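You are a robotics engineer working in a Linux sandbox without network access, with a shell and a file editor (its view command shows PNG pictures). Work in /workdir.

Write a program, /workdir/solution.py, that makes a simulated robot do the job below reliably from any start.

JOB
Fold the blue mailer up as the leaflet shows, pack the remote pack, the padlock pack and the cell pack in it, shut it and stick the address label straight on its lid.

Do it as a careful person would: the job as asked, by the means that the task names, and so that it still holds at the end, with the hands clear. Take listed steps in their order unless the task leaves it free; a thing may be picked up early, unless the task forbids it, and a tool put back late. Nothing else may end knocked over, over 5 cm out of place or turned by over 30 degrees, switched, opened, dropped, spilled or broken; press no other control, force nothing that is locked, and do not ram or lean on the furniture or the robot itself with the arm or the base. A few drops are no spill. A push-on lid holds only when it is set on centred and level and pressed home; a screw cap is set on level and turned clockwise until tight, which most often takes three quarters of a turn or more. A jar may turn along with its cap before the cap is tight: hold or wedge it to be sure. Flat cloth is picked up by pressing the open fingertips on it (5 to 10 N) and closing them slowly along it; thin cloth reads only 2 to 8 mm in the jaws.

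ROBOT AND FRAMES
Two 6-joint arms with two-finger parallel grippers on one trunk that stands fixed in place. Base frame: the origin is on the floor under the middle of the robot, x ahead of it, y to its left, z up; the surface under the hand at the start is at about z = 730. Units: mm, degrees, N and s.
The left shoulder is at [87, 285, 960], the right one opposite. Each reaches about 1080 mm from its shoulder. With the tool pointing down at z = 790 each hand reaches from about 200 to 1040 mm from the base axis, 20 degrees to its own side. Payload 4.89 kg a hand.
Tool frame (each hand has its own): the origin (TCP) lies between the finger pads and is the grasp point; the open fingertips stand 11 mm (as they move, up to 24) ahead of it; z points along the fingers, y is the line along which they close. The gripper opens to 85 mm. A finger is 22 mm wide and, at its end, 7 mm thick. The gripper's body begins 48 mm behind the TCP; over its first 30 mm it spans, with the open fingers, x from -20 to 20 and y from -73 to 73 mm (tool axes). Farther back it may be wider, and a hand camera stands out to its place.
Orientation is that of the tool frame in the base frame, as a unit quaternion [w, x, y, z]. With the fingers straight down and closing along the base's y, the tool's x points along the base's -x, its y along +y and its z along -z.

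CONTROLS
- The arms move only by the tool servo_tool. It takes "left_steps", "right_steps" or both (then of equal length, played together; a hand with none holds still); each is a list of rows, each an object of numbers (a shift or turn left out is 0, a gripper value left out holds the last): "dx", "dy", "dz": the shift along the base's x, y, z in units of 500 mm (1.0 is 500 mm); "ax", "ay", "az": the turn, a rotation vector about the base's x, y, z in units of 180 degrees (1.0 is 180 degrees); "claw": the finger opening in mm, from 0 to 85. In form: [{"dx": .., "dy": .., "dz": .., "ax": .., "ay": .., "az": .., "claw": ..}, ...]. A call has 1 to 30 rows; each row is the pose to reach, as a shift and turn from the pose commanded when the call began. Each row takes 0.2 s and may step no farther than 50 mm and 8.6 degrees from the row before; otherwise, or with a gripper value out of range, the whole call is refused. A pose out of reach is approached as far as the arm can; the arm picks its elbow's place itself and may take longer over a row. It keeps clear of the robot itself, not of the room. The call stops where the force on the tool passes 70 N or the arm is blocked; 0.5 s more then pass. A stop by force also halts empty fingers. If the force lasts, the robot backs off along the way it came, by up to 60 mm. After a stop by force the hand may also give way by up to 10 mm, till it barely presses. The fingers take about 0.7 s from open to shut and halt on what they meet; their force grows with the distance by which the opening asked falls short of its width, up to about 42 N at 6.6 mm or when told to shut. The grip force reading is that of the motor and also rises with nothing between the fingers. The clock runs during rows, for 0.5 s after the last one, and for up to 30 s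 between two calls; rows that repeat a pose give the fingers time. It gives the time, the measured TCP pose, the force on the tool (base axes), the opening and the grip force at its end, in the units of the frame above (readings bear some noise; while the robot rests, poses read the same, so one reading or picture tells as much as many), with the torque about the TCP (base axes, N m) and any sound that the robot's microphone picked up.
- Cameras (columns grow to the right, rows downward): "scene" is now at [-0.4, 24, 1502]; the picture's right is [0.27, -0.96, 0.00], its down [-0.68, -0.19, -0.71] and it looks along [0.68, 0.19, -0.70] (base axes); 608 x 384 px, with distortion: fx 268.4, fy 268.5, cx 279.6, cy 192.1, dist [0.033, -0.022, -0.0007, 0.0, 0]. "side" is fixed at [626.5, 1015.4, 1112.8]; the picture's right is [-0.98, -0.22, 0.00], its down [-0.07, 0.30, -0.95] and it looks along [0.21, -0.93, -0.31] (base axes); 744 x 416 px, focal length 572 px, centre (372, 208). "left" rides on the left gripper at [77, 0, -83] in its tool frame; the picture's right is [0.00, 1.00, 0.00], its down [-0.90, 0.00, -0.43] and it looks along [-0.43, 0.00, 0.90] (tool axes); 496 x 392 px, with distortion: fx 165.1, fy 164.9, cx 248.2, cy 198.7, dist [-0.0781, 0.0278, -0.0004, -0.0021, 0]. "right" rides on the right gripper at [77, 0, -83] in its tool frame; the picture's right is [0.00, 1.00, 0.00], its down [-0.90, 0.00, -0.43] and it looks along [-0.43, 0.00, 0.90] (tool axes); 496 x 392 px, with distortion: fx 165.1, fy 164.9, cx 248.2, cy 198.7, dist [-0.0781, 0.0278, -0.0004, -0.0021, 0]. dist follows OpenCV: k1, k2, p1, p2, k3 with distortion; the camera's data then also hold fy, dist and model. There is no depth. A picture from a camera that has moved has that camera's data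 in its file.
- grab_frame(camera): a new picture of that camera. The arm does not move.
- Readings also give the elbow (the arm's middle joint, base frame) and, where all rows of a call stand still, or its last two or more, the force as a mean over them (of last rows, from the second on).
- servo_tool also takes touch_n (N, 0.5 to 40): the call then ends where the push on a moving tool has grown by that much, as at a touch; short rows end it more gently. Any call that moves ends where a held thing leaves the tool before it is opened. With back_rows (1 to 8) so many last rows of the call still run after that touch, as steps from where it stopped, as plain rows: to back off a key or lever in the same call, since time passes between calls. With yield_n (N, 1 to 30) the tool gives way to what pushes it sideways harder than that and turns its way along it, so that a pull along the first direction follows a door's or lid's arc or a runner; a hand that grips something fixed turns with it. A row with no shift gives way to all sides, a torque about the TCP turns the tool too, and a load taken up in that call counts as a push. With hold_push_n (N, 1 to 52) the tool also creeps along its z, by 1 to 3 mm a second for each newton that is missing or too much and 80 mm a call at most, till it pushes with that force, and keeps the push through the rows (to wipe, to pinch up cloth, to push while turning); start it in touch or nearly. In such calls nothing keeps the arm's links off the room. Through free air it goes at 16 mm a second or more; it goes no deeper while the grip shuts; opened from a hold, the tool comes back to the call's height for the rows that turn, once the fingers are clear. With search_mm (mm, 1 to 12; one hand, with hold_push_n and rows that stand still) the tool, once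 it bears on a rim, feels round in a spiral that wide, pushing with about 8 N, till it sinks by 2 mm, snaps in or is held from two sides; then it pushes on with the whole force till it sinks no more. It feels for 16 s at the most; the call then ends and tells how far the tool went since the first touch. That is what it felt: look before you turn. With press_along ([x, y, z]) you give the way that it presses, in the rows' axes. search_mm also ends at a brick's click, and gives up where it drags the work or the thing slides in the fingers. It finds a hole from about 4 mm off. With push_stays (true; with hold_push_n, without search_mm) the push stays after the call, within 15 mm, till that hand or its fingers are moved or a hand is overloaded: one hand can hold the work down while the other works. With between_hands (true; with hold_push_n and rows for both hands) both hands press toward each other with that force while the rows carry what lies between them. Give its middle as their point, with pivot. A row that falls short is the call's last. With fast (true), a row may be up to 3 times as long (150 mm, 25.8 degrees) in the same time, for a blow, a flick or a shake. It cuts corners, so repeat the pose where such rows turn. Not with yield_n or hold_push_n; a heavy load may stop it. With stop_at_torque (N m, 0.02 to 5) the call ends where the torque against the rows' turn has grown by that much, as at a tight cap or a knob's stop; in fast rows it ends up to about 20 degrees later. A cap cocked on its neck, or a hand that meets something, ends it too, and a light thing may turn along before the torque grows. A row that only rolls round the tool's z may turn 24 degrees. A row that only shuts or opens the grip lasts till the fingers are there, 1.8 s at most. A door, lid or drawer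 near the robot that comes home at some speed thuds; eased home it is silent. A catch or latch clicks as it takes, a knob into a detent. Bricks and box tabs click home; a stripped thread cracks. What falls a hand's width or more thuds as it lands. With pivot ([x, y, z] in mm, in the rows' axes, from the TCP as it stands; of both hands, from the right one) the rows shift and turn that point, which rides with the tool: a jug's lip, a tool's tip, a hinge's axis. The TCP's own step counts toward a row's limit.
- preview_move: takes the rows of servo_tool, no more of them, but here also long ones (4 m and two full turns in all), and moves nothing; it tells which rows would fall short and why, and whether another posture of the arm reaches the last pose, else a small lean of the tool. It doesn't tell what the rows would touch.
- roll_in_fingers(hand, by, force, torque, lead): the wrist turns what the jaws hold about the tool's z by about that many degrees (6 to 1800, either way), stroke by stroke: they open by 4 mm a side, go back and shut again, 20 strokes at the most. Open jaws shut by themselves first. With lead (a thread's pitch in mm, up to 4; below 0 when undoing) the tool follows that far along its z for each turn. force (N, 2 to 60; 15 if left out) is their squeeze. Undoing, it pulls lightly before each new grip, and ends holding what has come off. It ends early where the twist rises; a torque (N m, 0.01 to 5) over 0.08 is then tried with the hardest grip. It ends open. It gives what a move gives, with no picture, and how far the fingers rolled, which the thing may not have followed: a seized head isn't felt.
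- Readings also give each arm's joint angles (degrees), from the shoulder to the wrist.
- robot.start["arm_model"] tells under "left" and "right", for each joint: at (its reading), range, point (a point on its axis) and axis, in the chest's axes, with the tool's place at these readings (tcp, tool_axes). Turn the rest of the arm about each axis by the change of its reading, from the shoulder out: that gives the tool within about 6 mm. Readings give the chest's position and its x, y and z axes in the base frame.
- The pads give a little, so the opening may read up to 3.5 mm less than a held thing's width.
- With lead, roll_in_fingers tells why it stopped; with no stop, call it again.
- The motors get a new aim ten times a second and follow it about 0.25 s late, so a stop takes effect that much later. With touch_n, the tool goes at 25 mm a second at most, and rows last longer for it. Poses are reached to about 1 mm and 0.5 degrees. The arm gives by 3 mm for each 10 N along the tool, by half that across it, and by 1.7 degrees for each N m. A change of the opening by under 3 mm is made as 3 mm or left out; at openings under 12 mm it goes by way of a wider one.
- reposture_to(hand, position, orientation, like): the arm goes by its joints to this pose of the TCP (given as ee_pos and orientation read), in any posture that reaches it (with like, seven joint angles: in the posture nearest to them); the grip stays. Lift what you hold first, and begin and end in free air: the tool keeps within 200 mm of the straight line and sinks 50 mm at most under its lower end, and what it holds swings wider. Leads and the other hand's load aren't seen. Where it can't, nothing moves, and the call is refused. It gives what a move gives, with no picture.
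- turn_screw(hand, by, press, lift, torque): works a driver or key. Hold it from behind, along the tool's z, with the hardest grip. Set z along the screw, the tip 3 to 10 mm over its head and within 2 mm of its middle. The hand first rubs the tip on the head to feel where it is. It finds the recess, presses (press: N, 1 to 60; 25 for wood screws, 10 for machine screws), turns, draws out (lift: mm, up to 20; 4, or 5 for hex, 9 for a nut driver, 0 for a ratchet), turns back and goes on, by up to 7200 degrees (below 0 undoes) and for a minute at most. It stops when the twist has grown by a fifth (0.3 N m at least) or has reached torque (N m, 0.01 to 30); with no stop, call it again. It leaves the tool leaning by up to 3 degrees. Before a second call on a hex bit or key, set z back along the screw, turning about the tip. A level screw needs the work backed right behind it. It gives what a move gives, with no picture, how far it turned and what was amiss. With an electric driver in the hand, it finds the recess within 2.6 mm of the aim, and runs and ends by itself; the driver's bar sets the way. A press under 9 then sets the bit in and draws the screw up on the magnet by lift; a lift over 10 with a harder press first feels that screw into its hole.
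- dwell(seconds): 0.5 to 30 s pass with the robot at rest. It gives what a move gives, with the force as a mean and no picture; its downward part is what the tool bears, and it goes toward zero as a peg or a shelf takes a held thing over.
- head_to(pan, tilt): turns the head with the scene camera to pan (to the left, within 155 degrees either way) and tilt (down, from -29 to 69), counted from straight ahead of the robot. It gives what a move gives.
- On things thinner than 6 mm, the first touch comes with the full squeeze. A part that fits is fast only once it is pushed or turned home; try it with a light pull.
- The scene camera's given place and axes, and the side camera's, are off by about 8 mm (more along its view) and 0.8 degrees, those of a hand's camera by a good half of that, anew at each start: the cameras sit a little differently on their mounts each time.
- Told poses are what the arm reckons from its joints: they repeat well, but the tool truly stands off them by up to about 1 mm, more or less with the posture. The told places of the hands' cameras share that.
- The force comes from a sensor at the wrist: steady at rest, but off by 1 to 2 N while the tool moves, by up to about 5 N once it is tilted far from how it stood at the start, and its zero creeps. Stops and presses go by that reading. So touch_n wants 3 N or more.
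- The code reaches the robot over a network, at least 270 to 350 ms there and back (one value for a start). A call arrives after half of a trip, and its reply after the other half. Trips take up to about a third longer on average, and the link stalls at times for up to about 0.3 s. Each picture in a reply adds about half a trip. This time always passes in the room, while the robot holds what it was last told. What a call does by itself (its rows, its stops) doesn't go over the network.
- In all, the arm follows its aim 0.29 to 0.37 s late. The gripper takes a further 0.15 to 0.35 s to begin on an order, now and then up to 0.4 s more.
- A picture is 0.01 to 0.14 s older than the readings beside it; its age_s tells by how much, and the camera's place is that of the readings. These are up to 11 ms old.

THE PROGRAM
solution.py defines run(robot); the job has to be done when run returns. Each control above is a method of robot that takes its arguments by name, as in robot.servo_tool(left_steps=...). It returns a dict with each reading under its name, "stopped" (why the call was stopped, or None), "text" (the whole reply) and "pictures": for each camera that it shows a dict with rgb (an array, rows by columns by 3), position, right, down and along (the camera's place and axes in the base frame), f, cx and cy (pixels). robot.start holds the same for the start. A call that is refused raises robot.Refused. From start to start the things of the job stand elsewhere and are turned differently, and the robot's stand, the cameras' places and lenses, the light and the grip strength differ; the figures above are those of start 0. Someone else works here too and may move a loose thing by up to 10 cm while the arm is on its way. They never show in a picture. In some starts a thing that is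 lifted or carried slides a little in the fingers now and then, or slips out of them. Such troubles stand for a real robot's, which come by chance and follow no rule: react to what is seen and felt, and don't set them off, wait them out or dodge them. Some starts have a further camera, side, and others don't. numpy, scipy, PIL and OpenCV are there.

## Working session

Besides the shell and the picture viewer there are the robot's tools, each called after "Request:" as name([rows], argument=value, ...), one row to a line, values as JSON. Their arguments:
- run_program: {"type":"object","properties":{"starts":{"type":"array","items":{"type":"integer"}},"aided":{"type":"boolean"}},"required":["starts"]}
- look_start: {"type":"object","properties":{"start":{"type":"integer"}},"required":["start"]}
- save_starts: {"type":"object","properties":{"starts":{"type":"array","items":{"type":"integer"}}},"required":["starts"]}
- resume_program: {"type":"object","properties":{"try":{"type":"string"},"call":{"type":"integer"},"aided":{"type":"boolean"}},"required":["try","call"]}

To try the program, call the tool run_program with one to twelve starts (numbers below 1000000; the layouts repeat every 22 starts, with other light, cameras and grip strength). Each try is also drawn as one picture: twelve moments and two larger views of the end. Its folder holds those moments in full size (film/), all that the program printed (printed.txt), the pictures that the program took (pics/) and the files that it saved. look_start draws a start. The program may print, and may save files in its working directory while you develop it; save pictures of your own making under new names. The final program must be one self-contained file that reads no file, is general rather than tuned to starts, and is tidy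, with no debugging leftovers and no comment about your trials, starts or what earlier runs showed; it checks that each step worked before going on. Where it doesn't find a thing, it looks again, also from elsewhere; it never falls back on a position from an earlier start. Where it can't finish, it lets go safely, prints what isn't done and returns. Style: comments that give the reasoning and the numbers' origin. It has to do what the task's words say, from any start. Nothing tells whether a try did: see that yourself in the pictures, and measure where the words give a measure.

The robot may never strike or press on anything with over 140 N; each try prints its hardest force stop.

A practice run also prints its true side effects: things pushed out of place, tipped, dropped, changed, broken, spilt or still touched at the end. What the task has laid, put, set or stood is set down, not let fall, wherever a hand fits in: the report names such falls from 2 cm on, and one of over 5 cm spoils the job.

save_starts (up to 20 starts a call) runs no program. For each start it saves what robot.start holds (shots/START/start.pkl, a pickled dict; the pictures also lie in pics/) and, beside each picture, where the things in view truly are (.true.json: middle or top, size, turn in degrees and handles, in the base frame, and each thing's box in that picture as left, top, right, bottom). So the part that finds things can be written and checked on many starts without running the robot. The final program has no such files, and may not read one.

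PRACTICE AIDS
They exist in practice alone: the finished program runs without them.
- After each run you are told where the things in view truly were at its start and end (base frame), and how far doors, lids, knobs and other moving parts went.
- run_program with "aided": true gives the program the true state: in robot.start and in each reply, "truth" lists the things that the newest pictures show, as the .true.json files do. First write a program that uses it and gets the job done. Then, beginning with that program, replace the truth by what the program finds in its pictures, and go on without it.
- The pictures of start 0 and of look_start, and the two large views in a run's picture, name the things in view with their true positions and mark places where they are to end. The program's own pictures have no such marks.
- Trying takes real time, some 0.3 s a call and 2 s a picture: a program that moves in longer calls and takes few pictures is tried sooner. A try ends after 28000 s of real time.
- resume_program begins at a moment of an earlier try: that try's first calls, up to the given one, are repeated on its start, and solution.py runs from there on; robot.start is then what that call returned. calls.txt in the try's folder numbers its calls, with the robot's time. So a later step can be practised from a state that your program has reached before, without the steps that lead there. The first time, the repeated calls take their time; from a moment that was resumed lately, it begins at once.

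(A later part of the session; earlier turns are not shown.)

Request:
run_program(starts=[194,173,174,175,176,177,178,179,180,181,182,183])

```text
start 194: the program ran to its end; ended at 962 s after 507 calls; force stops 0; side effects: none; picture: runs/084_start194/film.png
truly, at the start (base frame, mm): blue mailer middle [720.0, 237.0, 731.0], turned -75.0 degrees; remote pack middle [879.0, 20.0, 739.0], turned -121.0 degrees; blue mailer inside top [724.0, 238.0, 733.0], turned -75.0 degrees; padlock pack middle [779.0, -25.0, 738.0], turned -76.0 degrees; cell pack middle [967.0, 62.0, 738.0], turned 1.0 degrees; address label middle [878.0, 468.0, 806.0], turned -76.0 degrees; blue mailer left front ear middle [612.0, 324.0, 731.0], turned to -0.0 degrees (shut 90.0, open 0.0); blue mailer left inner wall middle [669.0, 424.0, 731.0], turned to -0.0 degrees (shut 90.0, open 0.0); blue mailer left wall top middle [678.0, 391.0, 731.0], turned to -0.0 degrees (shut 90.0, open 0.0); green lead middle [727.0, -120.0, 734.0]; blue mailer left outer wall middle [688.0, 357.0, 731.0], turned to -0.0 degrees (shut 90.0, open 0.0); black lead middle [727.0, -225.0, 734.0]; blue mailer front wall middle [641.0, 215.0, 731.0], turned to 0.0 degrees (shut 90.0, open 0.0); blue mailer right front ear middle [672.0, 107.0, 731.0], turned to -0.0 degrees (shut 90.0, open 0.0); blue mailer left back ear middle [769.0, 367.0, 731.0], turned to 0.0 degrees (shut 90.0, open 0.0); green plug middle [828.0, -94.0, 737.0], turned -90.0 degrees
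truly, at the end (base frame, mm): blue mailer middle [689.0, 215.0, 731.0], turned -90.0 degrees; remote pack middle [694.0, 261.0, 742.0], turned -90.0 degrees; blue mailer inside top [693.0, 215.0, 733.0], turned -90.0 degrees; padlock pack middle [694.0, 165.0, 741.0], turned -90.0 degrees; cell pack middle [694.0, 210.0, 741.0], turned 90.0 degrees; address label middle [691.0, 216.0, 794.0], turned -88.0 degrees; blue mailer left wall top middle [688.0, 305.0, 794.0], turned to 94.1 degrees (shut 90.0, open 0.0); blue mailer left front ear middle [659.0, 305.0, 762.0], turned to 89.4 degrees (shut 90.0, open 0.0); blue mailer left outer wall middle [688.0, 309.0, 763.0], turned to 89.6 degrees (shut 90.0, open 0.0); blue mailer left lid wing middle [690.0, 296.0, 769.0], turned to 93.5 degrees (shut 90.0, open 0.0); blue mailer left inner wall middle [688.0, 301.0, 763.0], turned to 85.2 degrees (shut 90.0, open 0.0); blue mailer left back ear middle [717.0, 305.0, 761.0], turned to 89.5 degrees (shut 90.0, open 0.0); white lead middle [726.0, -330.0, 734.0]; blue mailer lid middle [689.0, 215.0, 792.0], turned to 91.5 degrees (shut 90.0, open 0.0); blue mailer front wall middle [637.0, 215.0, 763.0], turned to 89.2 degrees (shut 90.0, open 0.0); blue mailer tuck flap middle [640.0, 215.0, 762.0], turned to 88.1 degrees (shut 90.0, open 0.0)
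truly, parts that move: blue mailer left front ear turns from 90 (shut) to 0 (open) degrees: -0 at the start, -0 to 172 on the way, 89.4 at the end; blue mailer left inner wall turns from 90 (shut) to 0 (open) degrees: -0 at the start, -0 to 104 on the way, 85.2 at the end; blue mailer left wall top turns from 90 (shut) to 0 (open) degrees: -0 at the start, -0 to 99.2 on the way, 94.1 at the end; blue mailer left outer wall turns from 90 (shut) to 0 (open) degrees: -0 at the start, -0 to 90.4 on the way, 89.6 at the end; blue mailer front wall turns from 90 (shut) to 0 (open) degrees: 0 at the start, 0 to 96.1 on the way, 89.2 at the end; blue mailer right front ear turns from 90 (shut) to 0 (open) degrees: -0 at the start, -0 to 172 on the way, 89.4 at the end; blue mailer left back ear turns from 90 (shut) to 0 (open) degrees: 0 at the start, -13.2 to 172 on the way, 89.5 at the end; blue mailer right outer wall turns from 90 (shut) to 0 (open) degrees: -0 at the start, -0 to 90.4 on the way, 89.6 at the end
Could not clear the work place: something slipped out of the right hand.
The label lies 2 mm from the middle of the lid, turned by 1 degrees.
The mailer is folded, packed, shut and labelled.

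start 173: the program ran to its end; ended at 914 s after 464 calls; force stops 0; side effects: none; picture: runs/084_start173/film.png
truly, at the start (base frame, mm): blue mailer middle [736.0, 186.0, 731.0], turned -87.0 degrees; remote pack middle [688.0, -94.0, 739.0], turned 90.0 degrees; blue mailer inside top [740.0, 186.0, 733.0], turned -87.0 degrees; padlock pack middle [653.0, 20.0, 738.0], turned -80.0 degrees; cell pack middle [940.0, -58.0, 738.0], turned 112.0 degrees; address label middle [858.0, 438.0, 806.0], turned -74.0 degrees; blue mailer left inner wall middle [727.0, 379.0, 731.0], turned to -0.0 degrees (shut 90.0, open 0.0); blue mailer left wall top middle [728.0, 345.0, 731.0], turned to -0.0 degrees (shut 90.0, open 0.0); blue mailer left outer wall middle [730.0, 310.0, 731.0], turned to -0.0 degrees (shut 90.0, open 0.0); blue mailer left front ear middle [649.0, 294.0, 731.0], turned to -0.0 degrees (shut 90.0, open 0.0); blue mailer left back ear middle [812.0, 302.0, 731.0], turned to 0.0 degrees (shut 90.0, open 0.0); label feeder middle [916.0, 456.0, 767.0], turned -74.0 degrees; blue mailer front wall middle [653.0, 182.0, 731.0], turned to 0.0 degrees (shut 90.0, open 0.0); blue mailer left lid wing middle [895.0, 298.0, 731.0], turned to 0.0 degrees (shut 90.0, open 0.0); blue mailer back wall middle [819.0, 190.0, 731.0], turned to -0.0 degrees (shut 90.0, open 0.0); green lead middle [727.0, -170.0, 734.0]
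truly, at the end (base frame, mm): blue mailer middle [685.0, 222.0, 731.0], turned -88.0 degrees; remote pack middle [690.0, 268.0, 742.0], turned 92.0 degrees; blue mailer inside top [689.0, 222.0, 733.0], turned -88.0 degrees; padlock pack middle [693.0, 174.0, 741.0], turned -87.0 degrees; cell pack middle [691.0, 218.0, 741.0], turned 93.0 degrees; address label middle [687.0, 223.0, 794.0], turned -88.0 degrees; blue mailer left wall top middle [682.0, 312.0, 794.0], turned to 92.5 degrees (shut 90.0, open 0.0); blue mailer left front ear middle [653.0, 311.0, 762.0], turned to 89.4 degrees (shut 90.0, open 0.0); blue mailer left outer wall middle [682.0, 316.0, 763.0], turned to 89.6 degrees (shut 90.0, open 0.0); blue mailer left lid wing middle [684.0, 303.0, 769.0], turned to 93.2 degrees (shut 90.0, open 0.0); blue mailer left inner wall middle [683.0, 309.0, 764.0], turned to 86.8 degrees (shut 90.0, open 0.0); blue mailer left back ear middle [711.0, 313.0, 761.0], turned to 89.5 degrees (shut 90.0, open 0.0); white lead middle [726.0, -380.0, 734.0]; blue mailer lid middle [686.0, 222.0, 792.0], turned to 91.5 degrees (shut 90.0, open 0.0); black lead middle [726.0, -275.0, 734.0]; blue mailer front wall middle [634.0, 220.0, 763.0], turned to 89.2 degrees (shut 90.0, open 0.0)
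truly, parts that move: blue mailer left inner wall turns from 90 (shut) to 0 (open) degrees: -0 at the start, -0 to 109.6 on the way, 86.8 at the end; blue mailer left wall top turns from 90 (shut) to 0 (open) degrees: -0 at the start, -0 to 99.3 on the way, 92.5 at the end; blue mailer left outer wall turns from 90 (shut) to 0 (open) degrees: -0 at the start, -0 to 90.4 on the way, 89.6 at the end; blue mailer left front ear turns from 90 (shut) to 0 (open) degrees: -0 at the start, -0 to 172 on the way, 89.4 at the end; blue mailer left back ear turns from 90 (shut) to 0 (open) degrees: 0 at the start, -12.5 to 172 on the way, 89.5 at the end; blue mailer front wall turns from 90 (shut) to 0 (open) degrees: 0 at the start, 0 to 95.9 on the way, 89.2 at the end; blue mailer left lid wing turns from 90 (shut) to 0 (open) degrees: 0 at the start, 0 to 161.8 on the way, 93.2 at the end; blue mailer back wall turns from 90 (shut) to 0 (open) degrees: -0 at the start, -0 to 148.6 on the way, 91.2 at the end
The label lies 3 mm from the middle of the lid, turned by 0 degrees.
The mailer is folded, packed, shut and labelled.

start 174: the program ran to its end; ended at 868 s after 465 calls; force stops 0; side effects: none; picture: runs/084_start174/film.png
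truly, at the start (base frame, mm): blue mailer middle [759.0, 250.0, 731.0], turned -87.0 degrees; remote pack middle [705.0, -30.0, 739.0], turned 86.0 degrees; blue mailer inside top [763.0, 250.0, 733.0], turned -87.0 degrees; padlock pack middle [909.0, -1.0, 738.0], turned 8.0 degrees; cell pack middle [1025.0, 16.0, 738.0], turned -132.0 degrees; address label middle [908.0, 458.0, 806.0], turned -69.0 degrees; blue mailer left front ear middle [672.0, 358.0, 731.0], turned to -0.0 degrees (shut 90.0, open 0.0); blue mailer left inner wall middle [749.0, 443.0, 731.0], turned to -0.0 degrees (shut 90.0, open 0.0); blue mailer left wall top middle [751.0, 409.0, 731.0], turned to -0.0 degrees (shut 90.0, open 0.0); blue mailer front wall middle [677.0, 245.0, 731.0], turned to 0.0 degrees (shut 90.0, open 0.0); blue mailer left outer wall middle [753.0, 374.0, 731.0], turned to -0.0 degrees (shut 90.0, open 0.0); green lead middle [777.0, -120.0, 734.0]; blue mailer right front ear middle [684.0, 133.0, 731.0], turned to -0.0 degrees (shut 90.0, open 0.0); blue mailer right inner wall middle [770.0, 56.0, 731.0], turned to -0.0 degrees (shut 90.0, open 0.0); blue mailer right wall top middle [768.0, 90.0, 731.0], turned to -0.0 degrees (shut 90.0, open 0.0); black lead middle [777.0, -225.0, 734.0]
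truly, at the end (base frame, mm): blue mailer middle [720.0, 217.0, 731.0], turned -89.0 degrees; remote pack middle [725.0, 264.0, 742.0], turned 91.0 degrees; blue mailer inside top [724.0, 217.0, 733.0], turned -89.0 degrees; padlock pack middle [727.0, 167.0, 741.0], turned -90.0 degrees; cell pack middle [725.0, 213.0, 741.0], turned -89.0 degrees; address label middle [724.0, 218.0, 794.0], turned -90.0 degrees; blue mailer left wall top middle [719.0, 308.0, 794.0], turned to 91.8 degrees (shut 90.0, open 0.0); blue mailer left front ear middle [690.0, 307.0, 762.0], turned to 89.4 degrees (shut 90.0, open 0.0); blue mailer left outer wall middle [719.0, 311.0, 763.0], turned to 89.6 degrees (shut 90.0, open 0.0); blue mailer left lid wing middle [720.0, 299.0, 769.0], turned to 91.6 degrees (shut 90.0, open 0.0); blue mailer left inner wall middle [719.0, 304.0, 764.0], turned to 87.6 degrees (shut 90.0, open 0.0); blue mailer left back ear middle [747.0, 308.0, 761.0], turned to 89.5 degrees (shut 90.0, open 0.0); blue mailer lid middle [720.0, 217.0, 792.0], turned to 91.5 degrees (shut 90.0, open 0.0); white lead middle [776.0, -330.0, 734.0]; blue mailer front wall middle [668.0, 217.0, 763.0], turned to 89.3 degrees (shut 90.0, open 0.0); blue mailer tuck flap middle [671.0, 217.0, 762.0], turned to 88.1 degrees (shut 90.0, open 0.0)
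truly, parts that move: blue mailer left front ear turns from 90 (shut) to 0 (open) degrees: -0 at the start, -0 to 170.8 on the way, 89.4 at the end; blue mailer left inner wall turns from 90 (shut) to 0 (open) degrees: -0 at the start, -0 to 108.6 on the way, 87.6 at the end; blue mailer left wall top turns from 90 (shut) to 0 (open) degrees: -0 at the start, -0 to 99.4 on the way, 91.8 at the end; blue mailer front wall turns from 90 (shut) to 0 (open) degrees: 0 at the start, 0 to 94.6 on the way, 89.3 at the end; blue mailer left outer wall turns from 90 (shut) to 0 (open) degrees: -0 at the start, -0 to 90.4 on the way, 89.6 at the end; blue mailer right front ear turns from 90 (shut) to 0 (open) degrees: -0 at the start, -0 to 172 on the way, 89.4 at the end; blue mailer right inner wall turns from 90 (shut) to 0 (open) degrees: -0 at the start, -0 to 109.6 on the way, 88.1 at the end; blue mailer right wall top turns from 90 (shut) to 0 (open) degrees: -0 at the start, -0 to 99.4 on the way, 91.3 at the end
The label lies 0 mm from the middle of the lid, turned by -0 degrees.
The mailer is folded, packed, shut and labelled.

start 175: the program ran to its end; ended at 954 s after 484 calls; force stops 0; side effects: none; picture: runs/084_start175/film.png
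truly, at the start (base frame, mm): blue mailer middle [820.0, 278.0, 731.0], turned -94.0 degrees; remote pack middle [927.0, 103.0, 739.0], turned -67.0 degrees; blue mailer inside top [824.0, 278.0, 733.0], turned -94.0 degrees; padlock pack middle [1030.0, 75.0, 738.0], turned -101.0 degrees; cell pack middle [707.0, 92.0, 738.0], turned -47.0 degrees; address label middle [987.0, 522.0, 806.0], turned -101.0 degrees; green lead middle [777.0, -70.0, 734.0]; black lead middle [777.0, -175.0, 734.0]; green plug middle [878.0, -96.0, 737.0], turned -90.0 degrees; green plug middle [878.0, -44.0, 737.0], turned -90.0 degrees; blue mailer right inner wall middle [805.0, 85.0, 731.0], turned to -0.0 degrees (shut 90.0, open 0.0); black plug middle [868.0, -149.0, 737.0], turned -90.0 degrees; white lead middle [776.0, -280.0, 734.0]; blue mailer right wall top middle [808.0, 119.0, 731.0], turned to -0.0 degrees (shut 90.0, open 0.0); black plug middle [868.0, -201.0, 737.0], turned -90.0 degrees; blue mailer right front ear middle [730.0, 172.0, 731.0], turned to -0.0 degrees (shut 90.0, open 0.0)
truly, at the end (base frame, mm): blue mailer middle [721.0, 216.0, 731.0], turned -89.0 degrees; remote pack middle [725.0, 263.0, 742.0], turned -89.0 degrees; blue mailer inside top [725.0, 216.0, 733.0], turned -89.0 degrees; padlock pack middle [728.0, 168.0, 741.0], turned -89.0 degrees; cell pack middle [725.0, 211.0, 741.0], turned -88.0 degrees; address label middle [724.0, 216.0, 794.0], turned -90.0 degrees; blue mailer left wall top middle [719.0, 307.0, 794.0], turned to 92.6 degrees (shut 90.0, open 0.0); blue mailer left front ear middle [690.0, 306.0, 762.0], turned to 89.4 degrees (shut 90.0, open 0.0); blue mailer left outer wall middle [719.0, 310.0, 763.0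], turned to 89.6 degrees (shut 90.0, open 0.0); blue mailer left lid wing middle [721.0, 298.0, 769.0], turned to 91.6 degrees (shut 90.0, open 0.0); blue mailer left inner wall middle [719.0, 303.0, 764.0], turned to 86.7 degrees (shut 90.0, open 0.0); blue mailer left back ear middle [748.0, 307.0, 761.0], turned to 89.5 degrees (shut 90.0, open 0.0); blue mailer lid middle [721.0, 216.0, 792.0], turned to 91.5 degrees (shut 90.0, open 0.0); blue mailer front wall middle [669.0, 215.0, 763.0], turned to 89.3 degrees (shut 90.0, open 0.0); blue mailer tuck flap middle [672.0, 215.0, 762.0], turned to 88.1 degrees (shut 90.0, open 0.0); white lead middle [776.0, -280.0, 734.0]
truly, parts that move: blue mailer right inner wall turns from 90 (shut) to 0 (open) degrees: -0 at the start, -0 to 104.8 on the way, 88.5 at the end; blue mailer right wall top turns from 90 (shut) to 0 (open) degrees: -0 at the start, -0 to 99.1 on the way, 90.9 at the end; blue mailer right front ear turns from 90 (shut) to 0 (open) degrees: -0 at the start, -0 to 172 on the way, 89.4 at the end; blue mailer left front ear turns from 90 (shut) to 0 (open) degrees: -0 at the start, -0 to 172 on the way, 89.4 at the end; blue mailer front wall turns from 90 (shut) to 0 (open) degrees: 0 at the start, 0 to 95.6 on the way, 89.3 at the end; blue mailer left outer wall turns from 90 (shut) to 0 (open) degrees: -0 at the start, -0 to 90.4 on the way, 89.6 at the end; blue mailer left wall top turns from 90 (shut) to 0 (open) degrees: -0 at the start, -0 to 99.3 on the way, 92.6 at the end; blue mailer left inner wall turns from 90 (shut) to 0 (open) degrees: -0 at the start, -0 to 109.6 on the way, 86.7 at the end
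The label lies 1 mm from the middle of the lid, turned by -2 degrees.
The mailer is folded, packed, shut and labelled.

start 176: the program ran to its end; ended at 331 s after 174 calls; force stops 0; side effects: none; picture: runs/084_start176/film.png
truly, at the start (base frame, mm): blue mailer middle [742.0, 211.0, 731.0], turned -62.0 degrees; remote pack middle [671.0, 32.0, 739.0], turned 67.0 degrees; blue mailer inside top [745.0, 213.0, 733.0], turned -62.0 degrees; padlock pack middle [775.0, -34.0, 738.0], turned 85.0 degrees; cell pack middle [976.0, 58.0, 738.0], turned -58.0 degrees; address label middle [851.0, 463.0, 806.0], turned -62.0 degrees; green lead middle [727.0, -120.0, 734.0]; blue mailer left inner wall middle [651.0, 382.0, 731.0], turned to -0.0 degrees (shut 90.0, open 0.0); blue mailer right front ear middle [722.0, 73.0, 731.0], turned to -0.0 degrees (shut 90.0, open 0.0); blue mailer left wall top middle [667.0, 352.0, 731.0], turned to -0.0 degrees (shut 90.0, open 0.0); blue mailer left front ear middle [617.0, 273.0, 731.0], turned to -0.0 degrees (shut 90.0, open 0.0); black lead middle [727.0, -225.0, 734.0]; blue mailer left outer wall middle [684.0, 322.0, 731.0], turned to -0.0 degrees (shut 90.0, open 0.0); green plug middle [828.0, -94.0, 737.0], turned -90.0 degrees; blue mailer front wall middle [669.0, 172.0, 731.0], turned to 0.0 degrees (shut 90.0, open 0.0); green plug middle [828.0, -146.0, 737.0], turned -90.0 degrees
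truly, at the end (base frame, mm): blue mailer middle [742.0, 211.0, 731.0], turned -62.0 degrees; remote pack middle [671.0, 32.0, 739.0], turned 67.0 degrees; blue mailer inside top [745.0, 213.0, 733.0], turned -62.0 degrees; padlock pack middle [775.0, -34.0, 738.0], turned 85.0 degrees; cell pack middle [976.0, 58.0, 738.0], turned -58.0 degrees; address label middle [851.0, 463.0, 806.0], turned -62.0 degrees; blue mailer left inner wall middle [651.0, 382.0, 731.0], turned to -0.0 degrees (shut 90.0, open 0.0); blue mailer left wall top middle [667.0, 352.0, 731.0], turned to -0.0 degrees (shut 90.0, open 0.0); blue mailer left outer wall middle [684.0, 322.0, 731.0], turned to -0.0 degrees (shut 90.0, open 0.0); white lead middle [726.0, -330.0, 734.0]; blue mailer left back ear middle [762.0, 349.0, 731.0], turned to 0.0 degrees (shut 90.0, open 0.0); blue mailer left front ear middle [617.0, 273.0, 731.0], turned to -0.0 degrees (shut 90.0, open 0.0); blue mailer left lid wing middle [838.0, 381.0, 731.0], turned to 0.0 degrees (shut 90.0, open 0.0); white plug middle [817.0, -356.0, 737.0], turned -90.0 degrees; label feeder middle [905.0, 492.0, 767.0], turned -62.0 degrees; black lead middle [727.0, -225.0, 734.0]
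truly, parts that move: blue mailer left inner wall turns from 90 (shut) to 0 (open) degrees: -0 at the start, -0 to -0 on the way, -0 at the end; blue mailer right front ear turns from 90 (shut) to 0 (open) degrees: -0 at the start, -0 to -0 on the way, -0 at the end; blue mailer left wall top turns from 90 (shut) to 0 (open) degrees: -0 at the start, -0 to -0 on the way, -0 at the end; blue mailer left front ear turns from 90 (shut) to 0 (open) degrees: -0 at the start, -0 to -0 on the way, -0 at the end; blue mailer left outer wall turns from 90 (shut) to 0 (open) degrees: -0 at the start, -0 to -0 on the way, -0 at the end; blue mailer front wall turns from 90 (shut) to 0 (open) degrees: 0 at the start, 0 to 0 on the way, 0 at the end; blue mailer left back ear turns from 90 (shut) to 0 (open) degrees: 0 at the start, 0 to 0 on the way, 0 at the end; blue mailer right outer wall turns from 90 (shut) to 0 (open) degrees: -0 at the start, -0 to -0 on the way, -0 at the end
Could not find the things: the pictures of the blank disagree.
Could not find the things: the pictures of the blank disagree.
Could not find the things: the pictures of the blank disagree.
Could not find the things: the pictures of the blank disagree.
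Could not find the things: the pictures of the blank disagree.
Could not find the things: the pictures of the blank disagree.
Could not find the things: the pictures of the blank disagree.
Could not find the things: the pictures of the blank disagree.
Not done: find the things; clear the work place; raise the back and front walls; fold the right side; fold the left side; pack the remote pack; pack the padlock pack; pack the cell pack; fold the tuck and the wings; shut the lid; lay the label on the lid; press the label down

start 177: the program ran to its end; ended at 901 s after 456 calls; force stops 0; side effects: none; picture: runs/084_start177/film.png
truly, at the start (base frame, mm): blue mailer middle [754.0, 283.0, 731.0], turned -104.0 degrees; remote pack middle [760.0, -53.0, 739.0], turned 91.0 degrees; blue mailer inside top [758.0, 282.0, 733.0], turned -104.0 degrees; padlock pack middle [923.0, 15.0, 738.0], turned -31.0 degrees; cell pack middle [1010.0, 44.0, 738.0], turned 101.0 degrees; address label middle [970.0, 467.0, 806.0], turned -76.0 degrees; blue mailer left front ear middle [701.0, 412.0, 731.0], turned to -0.0 degrees (shut 90.0, open 0.0); blue mailer front wall middle [674.0, 302.0, 731.0], turned to 0.0 degrees (shut 90.0, open 0.0); blue mailer right inner wall middle [709.0, 95.0, 731.0], turned to -0.0 degrees (shut 90.0, open 0.0); green lead middle [777.0, -120.0, 734.0]; blue mailer right front ear middle [648.0, 193.0, 731.0], turned to -0.0 degrees (shut 90.0, open 0.0); blue mailer right wall top middle [717.0, 128.0, 731.0], turned to -0.0 degrees (shut 90.0, open 0.0); blue mailer left outer wall middle [783.0, 405.0, 731.0], turned to -0.0 degrees (shut 90.0, open 0.0); blue mailer left wall top middle [791.0, 439.0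, 731.0], turned to -0.0 degrees (shut 90.0, open 0.0); blue mailer right outer wall middle [725.0, 162.0, 731.0], turned to -0.0 degrees (shut 90.0, open 0.0); black lead middle [777.0, -225.0, 734.0]
truly, at the end (base frame, mm): blue mailer middle [720.0, 221.0, 731.0], turned -90.0 degrees; remote pack middle [728.0, 269.0, 742.0], turned 89.0 degrees; blue mailer inside top [724.0, 221.0, 733.0], turned -90.0 degrees; padlock pack middle [727.0, 171.0, 741.0], turned -90.0 degrees; cell pack middle [726.0, 216.0, 741.0], turned 89.0 degrees; address label middle [721.0, 222.0, 794.0], turned -95.0 degrees; blue mailer left wall top middle [720.0, 311.0, 794.0], turned to 93.4 degrees (shut 90.0, open 0.0); blue mailer left front ear middle [691.0, 311.0, 762.0], turned to 89.4 degrees (shut 90.0, open 0.0); blue mailer left outer wall middle [720.0, 314.0, 763.0], turned to 89.6 degrees (shut 90.0, open 0.0); blue mailer left lid wing middle [721.0, 302.0, 769.0], turned to 90.8 degrees (shut 90.0, open 0.0); blue mailer left inner wall middle [720.0, 307.0, 763.0], turned to 85.9 degrees (shut 90.0, open 0.0); blue mailer left back ear middle [748.0, 311.0, 761.0], turned to 89.5 degrees (shut 90.0, open 0.0); blue mailer lid middle [720.0, 221.0, 792.0], turned to 91.5 degrees (shut 90.0, open 0.0); white lead middle [776.0, -330.0, 734.0]; blue mailer front wall middle [668.0, 221.0, 763.0], turned to 89.3 degrees (shut 90.0, open 0.0); blue mailer tuck flap middle [671.0, 221.0, 762.0], turned to 88.1 degrees (shut 90.0, open 0.0)
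truly, parts that move: blue mailer left front ear turns from 90 (shut) to 0 (open) degrees: -0 at the start, -0 to 171.1 on the way, 89.4 at the end; blue mailer front wall turns from 90 (shut) to 0 (open) degrees: 0 at the start, 0 to 95.2 on the way, 89.3 at the end; blue mailer right inner wall turns from 90 (shut) to 0 (open) degrees: -0 at the start, -0 to 109.6 on the way, 88.1 at the end; blue mailer right front ear turns from 90 (shut) to 0 (open) degrees: -0 at the start, -0 to 172 on the way, 89.4 at the end; blue mailer right wall top turns from 90 (shut) to 0 (open) degrees: -0 at the start, -0 to 99.2 on the way, 91.2 at the end; blue mailer left outer wall turns from 90 (shut) to 0 (open) degrees: -0 at the start, -0 to 90.4 on the way, 89.6 at the end; blue mailer left wall top turns from 90 (shut) to 0 (open) degrees: -0 at the start, -0 to 99.3 on the way, 93.4 at the end; blue mailer right outer wall turns from 90 (shut) to 0 (open) degrees: -0 at the start, -0 to 90.4 on the way, 89.6 at the end
The label lies 3 mm from the middle of the lid, turned by -5 degrees.
The mailer is folded, packed, shut and labelled.

start 178: the program ran to its end; ended at 926 s after 444 calls; force stops 0; side effects: none; picture: runs/084_start178/film.png
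truly, at the start (base frame, mm): blue mailer middle [773.0, 171.0, 731.0], turned -91.0 degrees; remote pack middle [723.0, -89.0, 739.0], turned -84.0 degrees; blue mailer inside top [777.0, 171.0, 733.0], turned -91.0 degrees; padlock pack middle [910.0, -1.0, 738.0], turned 45.0 degrees; cell pack middle [658.0, 10.0, 738.0], turned -90.0 degrees; address label middle [926.0, 446.0, 806.0], turned -72.0 degrees; green lead middle [727.0, -170.0, 734.0]; black lead middle [726.0, -275.0, 734.0]; blue mailer left front ear middle [694.0, 285.0, 731.0], turned to -0.0 degrees (shut 90.0, open 0.0); white lead middle [726.0, -380.0, 734.0]; blue mailer right inner wall middle [769.0, -23.0, 731.0], turned to -0.0 degrees (shut 90.0, open 0.0); green plug middle [828.0, -196.0, 737.0], turned -90.0 degrees; green plug middle [828.0, -144.0, 737.0], turned -90.0 degrees; blue mailer right front ear middle [689.0, 60.0, 731.0], turned to -0.0 degrees (shut 90.0, open 0.0); black plug middle [818.0, -249.0, 737.0], turned -90.0 degrees; blue mailer right wall top middle [770.0, 11.0, 731.0], turned to -0.0 degrees (shut 90.0, open 0.0)
truly, at the end (base frame, mm): blue mailer middle [688.0, 216.0, 731.0], turned -89.0 degrees; remote pack middle [694.0, 264.0, 742.0], turned -90.0 degrees; blue mailer inside top [692.0, 217.0, 733.0], turned -89.0 degrees; padlock pack middle [695.0, 166.0, 741.0], turned -89.0 degrees; cell pack middle [694.0, 211.0, 741.0], turned -90.0 degrees; address label middle [690.0, 217.0, 794.0], turned -88.0 degrees; blue mailer left wall top middle [686.0, 307.0, 794.0], turned to 92.2 degrees (shut 90.0, open 0.0); blue mailer left front ear middle [657.0, 306.0, 762.0], turned to 89.4 degrees (shut 90.0, open 0.0); blue mailer left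 outer wall middle [686.0, 310.0, 763.0], turned to 89.6 degrees (shut 90.0, open 0.0); blue mailer left lid wing middle [688.0, 298.0, 769.0], turned to 91.8 degrees (shut 90.0, open 0.0); blue mailer left inner wall middle [686.0, 303.0, 764.0], turned to 87.2 degrees (shut 90.0, open 0.0); blue mailer left back ear middle [714.0, 307.0, 761.0], turned to 89.5 degrees (shut 90.0, open 0.0); white lead middle [726.0, -380.0, 734.0]; blue mailer lid middle [688.0, 216.0, 792.0], turned to 91.5 degrees (shut 90.0, open 0.0); black lead middle [726.0, -275.0, 734.0]; blue mailer front wall middle [636.0, 215.0, 763.0], turned to 89.2 degrees (shut 90.0, open 0.0)
truly, parts that move: blue mailer left front ear turns from 90 (shut) to 0 (open) degrees: -0 at the start, -0 to 172 on the way, 89.4 at the end; blue mailer right inner wall turns from 90 (shut) to 0 (open) degrees: -0 at the start, -0 to 109.5 on the way, 90.1 at the end; blue mailer right front ear turns from 90 (shut) to 0 (open) degrees: -0 at the start, -0 to 172 on the way, 89.4 at the end; blue mailer right wall top turns from 90 (shut) to 0 (open) degrees: -0 at the start, -0 to 98.8 on the way, 89.3 at the end; blue mailer left inner wall turns from 90 (shut) to 0 (open) degrees: -0 at the start, -0 to 109.4 on the way, 87.2 at the end; blue mailer front wall turns from 90 (shut) to 0 (open) degrees: 0 at the start, 0 to 94.3 on the way, 89.2 at the end; blue mailer left wall top turns from 90 (shut) to 0 (open) degrees: -0 at the start, -0 to 99.2 on the way, 92.2 at the end; blue mailer back wall turns from 90 (shut) to 0 (open) degrees: -0 at the start, -0 to 148.6 on the way, 91.2 at the end
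The label lies 2 mm from the middle of the lid, turned by 0 degrees.
The mailer is folded, packed, shut and labelled.

start 179: the program ran to its end; ended at 967 s after 500 calls; force stops 0; side effects: none; picture: runs/084_start179/film.png
truly, at the start (base frame, mm): blue mailer middle [752.0, 160.0, 731.0], turned -103.0 degrees; remote pack middle [691.0, -87.0, 739.0], turned -99.0 degrees; blue mailer inside top [756.0, 160.0, 733.0], turned -103.0 degrees; padlock pack middle [924.0, -86.0, 738.0], turned 93.0 degrees; cell pack middle [839.0, -70.0, 738.0], turned 85.0 degrees; address label middle [914.0, 462.0, 806.0], turned -98.0 degrees; green lead middle [727.0, -170.0, 734.0]; black lead middle [726.0, -275.0, 734.0]; green plug middle [828.0, -196.0, 737.0], turned -90.0 degrees; black plug middle [818.0, -249.0, 737.0], turned -90.0 degrees; green plug middle [828.0, -144.0, 737.0], turned -90.0 degrees; black plug middle [818.0, -301.0, 737.0], turned -90.0 degrees; blue mailer left front ear middle [698.0, 288.0, 731.0], turned to -0.0 degrees (shut 90.0, open 0.0); white lead middle [726.0, -380.0, 734.0]; blue mailer right inner wall middle [709.0, -28.0, 731.0], turned to -0.0 degrees (shut 90.0, open 0.0); white plug middle [817.0, -354.0, 737.0], turned -90.0 degrees
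truly, at the end (base frame, mm): blue mailer middle [688.0, 216.0, 731.0], turned -90.0 degrees; remote pack middle [695.0, 265.0, 742.0], turned -91.0 degrees; blue mailer inside top [692.0, 216.0, 733.0], turned -90.0 degrees; padlock pack middle [695.0, 168.0, 741.0], turned 91.0 degrees; cell pack middle [694.0, 211.0, 741.0], turned 89.0 degrees; address label middle [691.0, 216.0, 794.0], turned -90.0 degrees; blue mailer left wall top middle [688.0, 306.0, 794.0], turned to 90.5 degrees (shut 90.0, open 0.0); blue mailer left front ear middle [658.0, 306.0, 762.0], turned to 89.4 degrees (shut 90.0, open 0.0); blue mailer left outer wall middle [688.0, 310.0, 763.0], turned to 89.6 degrees (shut 90.0, open 0.0); blue mailer left lid wing middle [689.0, 297.0, 769.0], turned to 93.4 degrees (shut 90.0, open 0.0); blue mailer left inner wall middle [688.0, 302.0, 764.0], turned to 88.9 degrees (shut 90.0, open 0.0); white lead middle [726.0, -380.0, 734.0]; blue mailer left back ear middle [716.0, 306.0, 761.0], turned to 89.5 degrees (shut 90.0, open 0.0); blue mailer lid middle [688.0, 216.0, 792.0], turned to 91.5 degrees (shut 90.0, open 0.0); black lead middle [726.0, -275.0, 734.0]; blue mailer front wall middle [636.0, 216.0, 763.0], turned to 89.3 degrees (shut 90.0, open 0.0)
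truly, parts that move: blue mailer left front ear turns from 90 (shut) to 0 (open) degrees: -0 at the start, -0 to 171.7 on the way, 89.4 at the end; blue mailer right inner wall turns from 90 (shut) to 0 (open) degrees: -0 at the start, -0 to 99.2 on the way, 87.3 at the end; blue mailer front wall turns from 90 (shut) to 0 (open) degrees: 0 at the start, 0 to 94.3 on the way, 89.3 at the end; blue mailer left outer wall turns from 90 (shut) to 0 (open) degrees: -0 at the start, -0 to 90.4 on the way, 89.6 at the end; blue mailer left wall top turns from 90 (shut) to 0 (open) degrees: -0 at the start, -0 to 99.5 on the way, 90.5 at the end; blue mailer left inner wall turns from 90 (shut) to 0 (open) degrees: -0 at the start, -0 to 109.4 on the way, 88.9 at the end; blue mailer back wall turns from 90 (shut) to 0 (open) degrees: -0 at the start, -0 to 149.2 on the way, 91.2 at the end; blue mailer right back ear turns from 90 (shut) to 0 (open) degrees: 0 at the start, -31.2 to 172 on the way, 89.5 at the end
Could not clear the work place: a pose was out of reach.
The label lies 1 mm from the middle of the lid, turned by 0 degrees.
The mailer is folded, packed, shut and labelled.

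start 180: the program ran to its end; ended at 930 s after 480 calls; force stops 0; side effects: none; picture: runs/084_start180/film.png
truly, at the start (base frame, mm): blue mailer middle [753.0, 316.0, 731.0], turned -85.0 degrees; remote pack middle [691.0, 101.0, 739.0], turned -3.0 degrees; blue mailer inside top [757.0, 316.0, 733.0], turned -85.0 degrees; padlock pack middle [770.0, 15.0, 738.0], turned -48.0 degrees; cell pack middle [1008.0, 184.0, 738.0], turned -40.0 degrees; address label middle [940.0, 577.0, 806.0], turned -113.0 degrees; green lead middle [777.0, -70.0, 734.0]; blue mailer right inner wall middle [769.0, 123.0, 731.0], turned to -0.0 degrees (shut 90.0, open 0.0); black lead middle [777.0, -175.0, 734.0]; blue mailer right front ear middle [681.0, 197.0, 731.0], turned to -0.0 degrees (shut 90.0, open 0.0); blue mailer right wall top middle [766.0, 157.0, 731.0], turned to -0.0 degrees (shut 90.0, open 0.0); blue mailer right outer wall middle [763.0, 191.0, 731.0], turned to -0.0 degrees (shut 90.0, open 0.0); green plug middle [878.0, -44.0, 737.0], turned -90.0 degrees; green plug middle [878.0, -96.0, 737.0], turned -90.0 degrees; blue mailer left front ear middle [662.0, 421.0, 731.0], turned to -0.0 degrees (shut 90.0, open 0.0); black plug middle [868.0, -149.0, 737.0], turned -90.0 degrees
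truly, at the end (base frame, mm): blue mailer middle [723.0, 218.0, 731.0], turned -91.0 degrees; remote pack middle [731.0, 264.0, 742.0], turned -91.0 degrees; blue mailer inside top [727.0, 218.0, 733.0], turned -91.0 degrees; padlock pack middle [728.0, 169.0, 741.0], turned -92.0 degrees; cell pack middle [728.0, 213.0, 741.0], turned 88.0 degrees; address label middle [726.0, 219.0, 794.0], turned -91.0 degrees; blue mailer left wall top middle [725.0, 308.0, 794.0], turned to 93.2 degrees (shut 90.0, open 0.0); blue mailer left front ear middle [696.0, 309.0, 762.0], turned to 89.4 degrees (shut 90.0, open 0.0); blue mailer left outer wall middle [725.0, 311.0, 763.0], turned to 89.6 degrees (shut 90.0, open 0.0); blue mailer left lid wing middle [726.0, 298.0, 769.0], turned to 95.3 degrees (shut 90.0, open 0.0); blue mailer left inner wall middle [725.0, 304.0, 763.0], turned to 86.2 degrees (shut 90.0, open 0.0); blue mailer left back ear middle [753.0, 307.0, 761.0], turned to 89.5 degrees (shut 90.0, open 0.0); blue mailer lid middle [723.0, 218.0, 792.0], turned to 91.5 degrees (shut 90.0, open 0.0); blue mailer front wall middle [671.0, 219.0, 763.0], turned to 89.3 degrees (shut 90.0, open 0.0); blue mailer tuck flap middle [674.0, 219.0, 762.0], turned to 88.1 degrees (shut 90.0, open 0.0); white lead middle [776.0, -280.0, 734.0]
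truly, parts that move: blue mailer right inner wall turns from 90 (shut) to 0 (open) degrees: -0 at the start, -0 to 98.9 on the way, 86.9 at the end; blue mailer right front ear turns from 90 (shut) to 0 (open) degrees: -0 at the start, -0 to 172 on the way, 89.4 at the end; blue mailer right wall top turns from 90 (shut) to 0 (open) degrees: -0 at the start, -0 to 98.8 on the way, 92.4 at the end; blue mailer right outer wall turns from 90 (shut) to 0 (open) degrees: -0 at the start, -0 to 90.4 on the way, 89.6 at the end; blue mailer left front ear turns from 90 (shut) to 0 (open) degrees: -0 at the start, -0 to 170.4 on the way, 89.4 at the end; blue mailer left inner wall turns from 90 (shut) to 0 (open) degrees: -0 at the start, -0 to 108.6 on the way, 86.2 at the end; blue mailer left wall top turns from 90 (shut) to 0 (open) degrees: -0 at the start, -0 to 99.4 on the way, 93.2 at the end; blue mailer left outer wall turns from 90 (shut) to 0 (open) degrees: -0 at the start, -0 to 90.4 on the way, 89.6 at the end
Could not clear the work place: a pose was out of reach.
The label lies 2 mm from the middle of the lid, turned by 0 degrees.
The mailer is folded, packed, shut and labelled.

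start 181: the program ran to its end; ended at 874 s after 449 calls; force stops 0; side effects: none; picture: runs/084_start181/film.png
truly, at the start (base frame, mm): blue mailer middle [705.0, 253.0, 731.0], turned -81.0 degrees; remote pack middle [650.0, 16.0, 739.0], turned -17.0 degrees; blue mailer inside top [709.0, 254.0, 733.0], turned -81.0 degrees; padlock pack middle [793.0, -25.0, 738.0], turned -109.0 degrees; cell pack middle [881.0, 30.0, 738.0], turned 25.0 degrees; address label middle [896.0, 514.0, 806.0], turned -102.0 degrees; blue mailer left front ear middle [608.0, 352.0, 731.0], turned to -0.0 degrees (shut 90.0, open 0.0); blue mailer left inner wall middle [676.0, 445.0, 731.0], turned to -0.0 degrees (shut 90.0, open 0.0); blue mailer left wall top middle [681.0, 411.0, 731.0], turned to -0.0 degrees (shut 90.0, open 0.0); blue mailer left outer wall middle [686.0, 377.0, 731.0], turned to -0.0 degrees (shut 90.0, open 0.0); blue mailer front wall middle [623.0, 241.0, 731.0], turned to 0.0 degrees (shut 90.0, open 0.0); blue mailer left back ear middle [769.0, 376.0, 731.0], turned to 0.0 degrees (shut 90.0, open 0.0); green lead middle [727.0, -120.0, 734.0]; blue mailer back wall middle [787.0, 265.0, 731.0], turned to -0.0 degrees (shut 90.0, open 0.0); black lead middle [727.0, -225.0, 734.0]; blue mailer left lid wing middle [852.0, 381.0, 731.0], turned to 0.0 degrees (shut 90.0, open 0.0)
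truly, at the end (base frame, mm): blue mailer middle [689.0, 217.0, 731.0], turned -91.0 degrees; remote pack middle [697.0, 263.0, 742.0], turned -91.0 degrees; blue mailer inside top [693.0, 217.0, 733.0], turned -91.0 degrees; padlock pack middle [697.0, 168.0, 741.0], turned -90.0 degrees; cell pack middle [696.0, 212.0, 741.0], turned -91.0 degrees; address label middle [691.0, 219.0, 794.0], turned -91.0 degrees; blue mailer left wall top middle [690.0, 307.0, 794.0], turned to 93.3 degrees (shut 90.0, open 0.0); blue mailer left front ear middle [661.0, 307.0, 762.0], turned to 89.4 degrees (shut 90.0, open 0.0); blue mailer left outer wall middle [690.0, 310.0, 763.0], turned to 89.6 degrees (shut 90.0, open 0.0); blue mailer left lid wing middle [692.0, 298.0, 769.0], turned to 92.6 degrees (shut 90.0, open 0.0); blue mailer left inner wall middle [690.0, 303.0, 763.0], turned to 86.1 degrees (shut 90.0, open 0.0); blue mailer left back ear middle [719.0, 306.0, 761.0], turned to 89.5 degrees (shut 90.0, open 0.0); white lead middle [726.0, -330.0, 734.0]; blue mailer lid middle [690.0, 217.0, 792.0], turned to 91.5 degrees (shut 90.0, open 0.0); blue mailer front wall middle [637.0, 217.0, 763.0], turned to 89.3 degrees (shut 90.0, open 0.0); blue mailer tuck flap middle [640.0, 217.0, 762.0], turned to 88.1 degrees (shut 90.0, open 0.0)
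truly, parts that move: blue mailer left front ear turns from 90 (shut) to 0 (open) degrees: -0 at the start, -0 to 170.8 on the way, 89.4 at the end; blue mailer left inner wall turns from 90 (shut) to 0 (open) degrees: -0 at the start, -0 to 109.4 on the way, 86.1 at the end; blue mailer left wall top turns from 90 (shut) to 0 (open) degrees: -0 at the start, -0 to 99.4 on the way, 93.3 at the end; blue mailer left outer wall turns from 90 (shut) to 0 (open) degrees: -0 at the start, -0 to 90.4 on the way, 89.6 at the end; blue mailer front wall turns from 90 (shut) to 0 (open) degrees: 0 at the start, 0 to 95.9 on the way, 89.3 at the end; blue mailer left back ear turns from 90 (shut) to 0 (open) degrees: 0 at the start, -12 to 172 on the way, 89.5 at the end; blue mailer back wall turns from 90 (shut) to 0 (open) degrees: -0 at the start, -0 to 148.5 on the way, 91.2 at the end; blue mailer left lid wing turns from 90 (shut) to 0 (open) degrees: 0 at the start, -1.4 to 160.4 on the way, 92.6 at the end
The label lies 3 mm from the middle of the lid, turned by 0 degrees.
The mailer is folded, packed, shut and labelled.

start 182: the program ran to its end; ended at 925 s after 487 calls; force stops 0; side effects: none; picture: runs/084_start182/film.png
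truly, at the start (base frame, mm): blue mailer middle [719.0, 258.0, 731.0], turned -72.0 degrees; remote pack middle [674.0, -10.0, 739.0], turned 82.0 degrees; blue mailer inside top [722.0, 259.0, 733.0], turned -72.0 degrees; padlock pack middle [832.0, -5.0, 738.0], turned 17.0 degrees; cell pack middle [907.0, 72.0, 738.0], turned -165.0 degrees; address label middle [929.0, 530.0, 806.0], turned -122.0 degrees; blue mailer left inner wall middle [659.0, 443.0, 731.0], turned to -0.0 degrees (shut 90.0, open 0.0); blue mailer left wall top middle [670.0, 410.0, 731.0], turned to -0.0 degrees (shut 90.0, open 0.0); blue mailer left front ear middle [606.0, 340.0, 731.0], turned to -0.0 degrees (shut 90.0, open 0.0); blue mailer left outer wall middle [680.0, 377.0, 731.0], turned to -0.0 degrees (shut 90.0, open 0.0); blue mailer left back ear middle [762.0, 390.0, 731.0], turned to 0.0 degrees (shut 90.0, open 0.0); blue mailer front wall middle [640.0, 233.0, 731.0], turned to 0.0 degrees (shut 90.0, open 0.0); blue mailer back wall middle [798.0, 284.0, 731.0], turned to -0.0 degrees (shut 90.0, open 0.0); blue mailer left lid wing middle [843.0, 408.0, 731.0], turned to 0.0 degrees (shut 90.0, open 0.0); green lead middle [727.0, -120.0, 734.0]; blue mailer lid middle [875.0, 308.0, 731.0], turned to -0.0 degrees (shut 90.0, open 0.0)
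truly, at the end (base frame, mm): blue mailer middle [684.0, 217.0, 731.0], turned -90.0 degrees; remote pack middle [692.0, 265.0, 742.0], turned 89.0 degrees; blue mailer inside top [688.0, 217.0, 733.0], turned -90.0 degrees; padlock pack middle [690.0, 167.0, 741.0], turned 90.0 degrees; cell pack middle [691.0, 211.0, 741.0], turned 90.0 degrees; address label middle [685.0, 217.0, 794.0], turned -91.0 degrees; blue mailer left wall top middle [684.0, 307.0, 794.0], turned to 91.2 degrees (shut 90.0, open 0.0); blue mailer left front ear middle [655.0, 307.0, 762.0], turned to 89.4 degrees (shut 90.0, open 0.0); blue mailer left outer wall middle [684.0, 311.0, 763.0], turned to 89.6 degrees (shut 90.0, open 0.0); blue mailer left lid wing middle [686.0, 298.0, 769.0], turned to 92.9 degrees (shut 90.0, open 0.0); blue mailer left inner wall middle [684.0, 303.0, 764.0], turned to 88.2 degrees (shut 90.0, open 0.0); blue mailer left back ear middle [712.0, 307.0, 761.0], turned to 89.5 degrees (shut 90.0, open 0.0); white lead middle [726.0, -330.0, 734.0]; blue mailer lid middle [684.0, 217.0, 792.0], turned to 91.5 degrees (shut 90.0, open 0.0); blue mailer front wall middle [632.0, 217.0, 763.0], turned to 89.3 degrees (shut 90.0, open 0.0); blue mailer tuck flap middle [635.0, 217.0, 762.0], turned to 88.1 degrees (shut 90.0, open 0.0)
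truly, parts that move: blue mailer left inner wall turns from 90 (shut) to 0 (open) degrees: -0 at the start, -0 to 109.6 on the way, 88.2 at the end; blue mailer left wall top turns from 90 (shut) to 0 (open) degrees: -0 at the start, -0 to 98.4 on the way, 91.2 at the end; blue mailer left front ear turns from 90 (shut) to 0 (open) degrees: -0 at the start, -0 to 172 on the way, 89.4 at the end; blue mailer left outer wall turns from 90 (shut) to 0 (open) degrees: -0 at the start, -0 to 90.4 on the way, 89.6 at the end; blue mailer left back ear turns from 90 (shut) to 0 (open) degrees: 0 at the start, -12.1 to 172 on the way, 89.5 at the end; blue mailer front wall turns from 90 (shut) to 0 (open) degrees: 0 at the start, 0 to 96.1 on the way, 89.3 at the end; blue mailer back wall turns from 90 (shut) to 0 (open) degrees: -0 at the start, -0 to 148.6 on the way, 91.2 at the end; blue mailer left lid wing turns from 90 (shut) to 0 (open) degrees: 0 at the start, 0 to 161.7 on the way, 92.9 at the end
Could not clear the work place: the padlock pack is not in the right hand.
The label lies 3 mm from the middle of the lid, turned by -1 degrees.
The mailer is folded, packed, shut and labelled.

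start 183: the program ran to its end; ended at 858 s after 441 calls; force stops 0; side effects: none; picture: runs/084_start183/film.png
truly, at the start (base frame, mm): blue mailer middle [721.0, 291.0, 731.0], turned -92.0 degrees; remote pack middle [668.0, -15.0, 739.0], turned -164.0 degrees; blue mailer inside top [725.0, 291.0, 733.0], turned -92.0 degrees; padlock pack middle [784.0, -17.0, 738.0], turned 52.0 degrees; cell pack middle [911.0, 76.0, 738.0], turned -170.0 degrees; address label middle [931.0, 506.0, 806.0], turned -110.0 degrees; green lead middle [727.0, -120.0, 734.0]; black lead middle [727.0, -225.0, 734.0]; blue mailer left front ear middle [643.0, 407.0, 731.0], turned to -0.0 degrees (shut 90.0, open 0.0); blue mailer front wall middle [638.0, 294.0, 731.0], turned to 0.0 degrees (shut 90.0, open 0.0); blue mailer left outer wall middle [725.0, 416.0, 731.0], turned to -0.0 degrees (shut 90.0, open 0.0); white lead middle [726.0, -330.0, 734.0]; blue mailer left wall top middle [727.0, 451.0, 731.0], turned to -0.0 degrees (shut 90.0, open 0.0); green plug middle [828.0, -146.0, 737.0], turned -90.0 degrees; green plug middle [828.0, -94.0, 737.0], turned -90.0 degrees; black plug middle [818.0, -199.0, 737.0], turned -90.0 degrees
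truly, at the end (base frame, mm): blue mailer middle [687.0, 217.0, 731.0], turned -90.0 degrees; remote pack middle [693.0, 263.0, 742.0], turned -90.0 degrees; blue mailer inside top [691.0, 217.0, 733.0], turned -90.0 degrees; padlock pack middle [692.0, 167.0, 741.0], turned 90.0 degrees; cell pack middle [692.0, 212.0, 741.0], turned 90.0 degrees; address label middle [689.0, 217.0, 794.0], turned -92.0 degrees; blue mailer left wall top middle [687.0, 307.0, 794.0], turned to 93.4 degrees (shut 90.0, open 0.0); blue mailer left front ear middle [657.0, 307.0, 762.0], turned to 89.4 degrees (shut 90.0, open 0.0); blue mailer left outer wall middle [687.0, 310.0, 763.0], turned to 89.6 degrees (shut 90.0, open 0.0); blue mailer left lid wing middle [688.0, 298.0, 769.0], turned to 92.4 degrees (shut 90.0, open 0.0); blue mailer left inner wall middle [687.0, 303.0, 763.0], turned to 86.0 degrees (shut 90.0, open 0.0); blue mailer left back ear middle [715.0, 307.0, 761.0], turned to 89.5 degrees (shut 90.0, open 0.0); white lead middle [726.0, -330.0, 734.0]; blue mailer lid middle [687.0, 217.0, 792.0], turned to 91.5 degrees (shut 90.0, open 0.0); blue mailer front wall middle [635.0, 217.0, 763.0], turned to 89.3 degrees (shut 90.0, open 0.0); blue mailer tuck flap middle [638.0, 217.0, 762.0], turned to 88.1 degrees (shut 90.0, open 0.0)
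truly, parts that move: blue mailer left front ear turns from 90 (shut) to 0 (open) degrees: -0 at the start, -0 to 172 on the way, 89.4 at the end; blue mailer front wall turns from 90 (shut) to 0 (open) degrees: 0 at the start, 0 to 95.9 on the way, 89.3 at the end; blue mailer left outer wall turns from 90 (shut) to 0 (open) degrees: -0 at the start, -0 to 90.4 on the way, 89.6 at the end; blue mailer left wall top turns from 90 (shut) to 0 (open) degrees: -0 at the start, -0 to 99.3 on the way, 93.4 at the end; blue mailer right front ear turns from 90 (shut) to 0 (open) degrees: -0 at the start, -0 to 172 on the way, 89.4 at the end; blue mailer left inner wall turns from 90 (shut) to 0 (open) degrees: -0 at the start, -0 to 109.5 on the way, 86 at the end; blue mailer back wall turns from 90 (shut) to 0 (open) degrees: -0 at the start, -0 to 149 on the way, 91.1 at the end; blue mailer right back ear turns from 90 (shut) to 0 (open) degrees: 0 at the start, -30.1 to 171.7 on the way, 89.5 at the end
The label lies 2 mm from the middle of the lid, turned by -2 degrees.
The mailer is folded, packed, shut and labelled.
```

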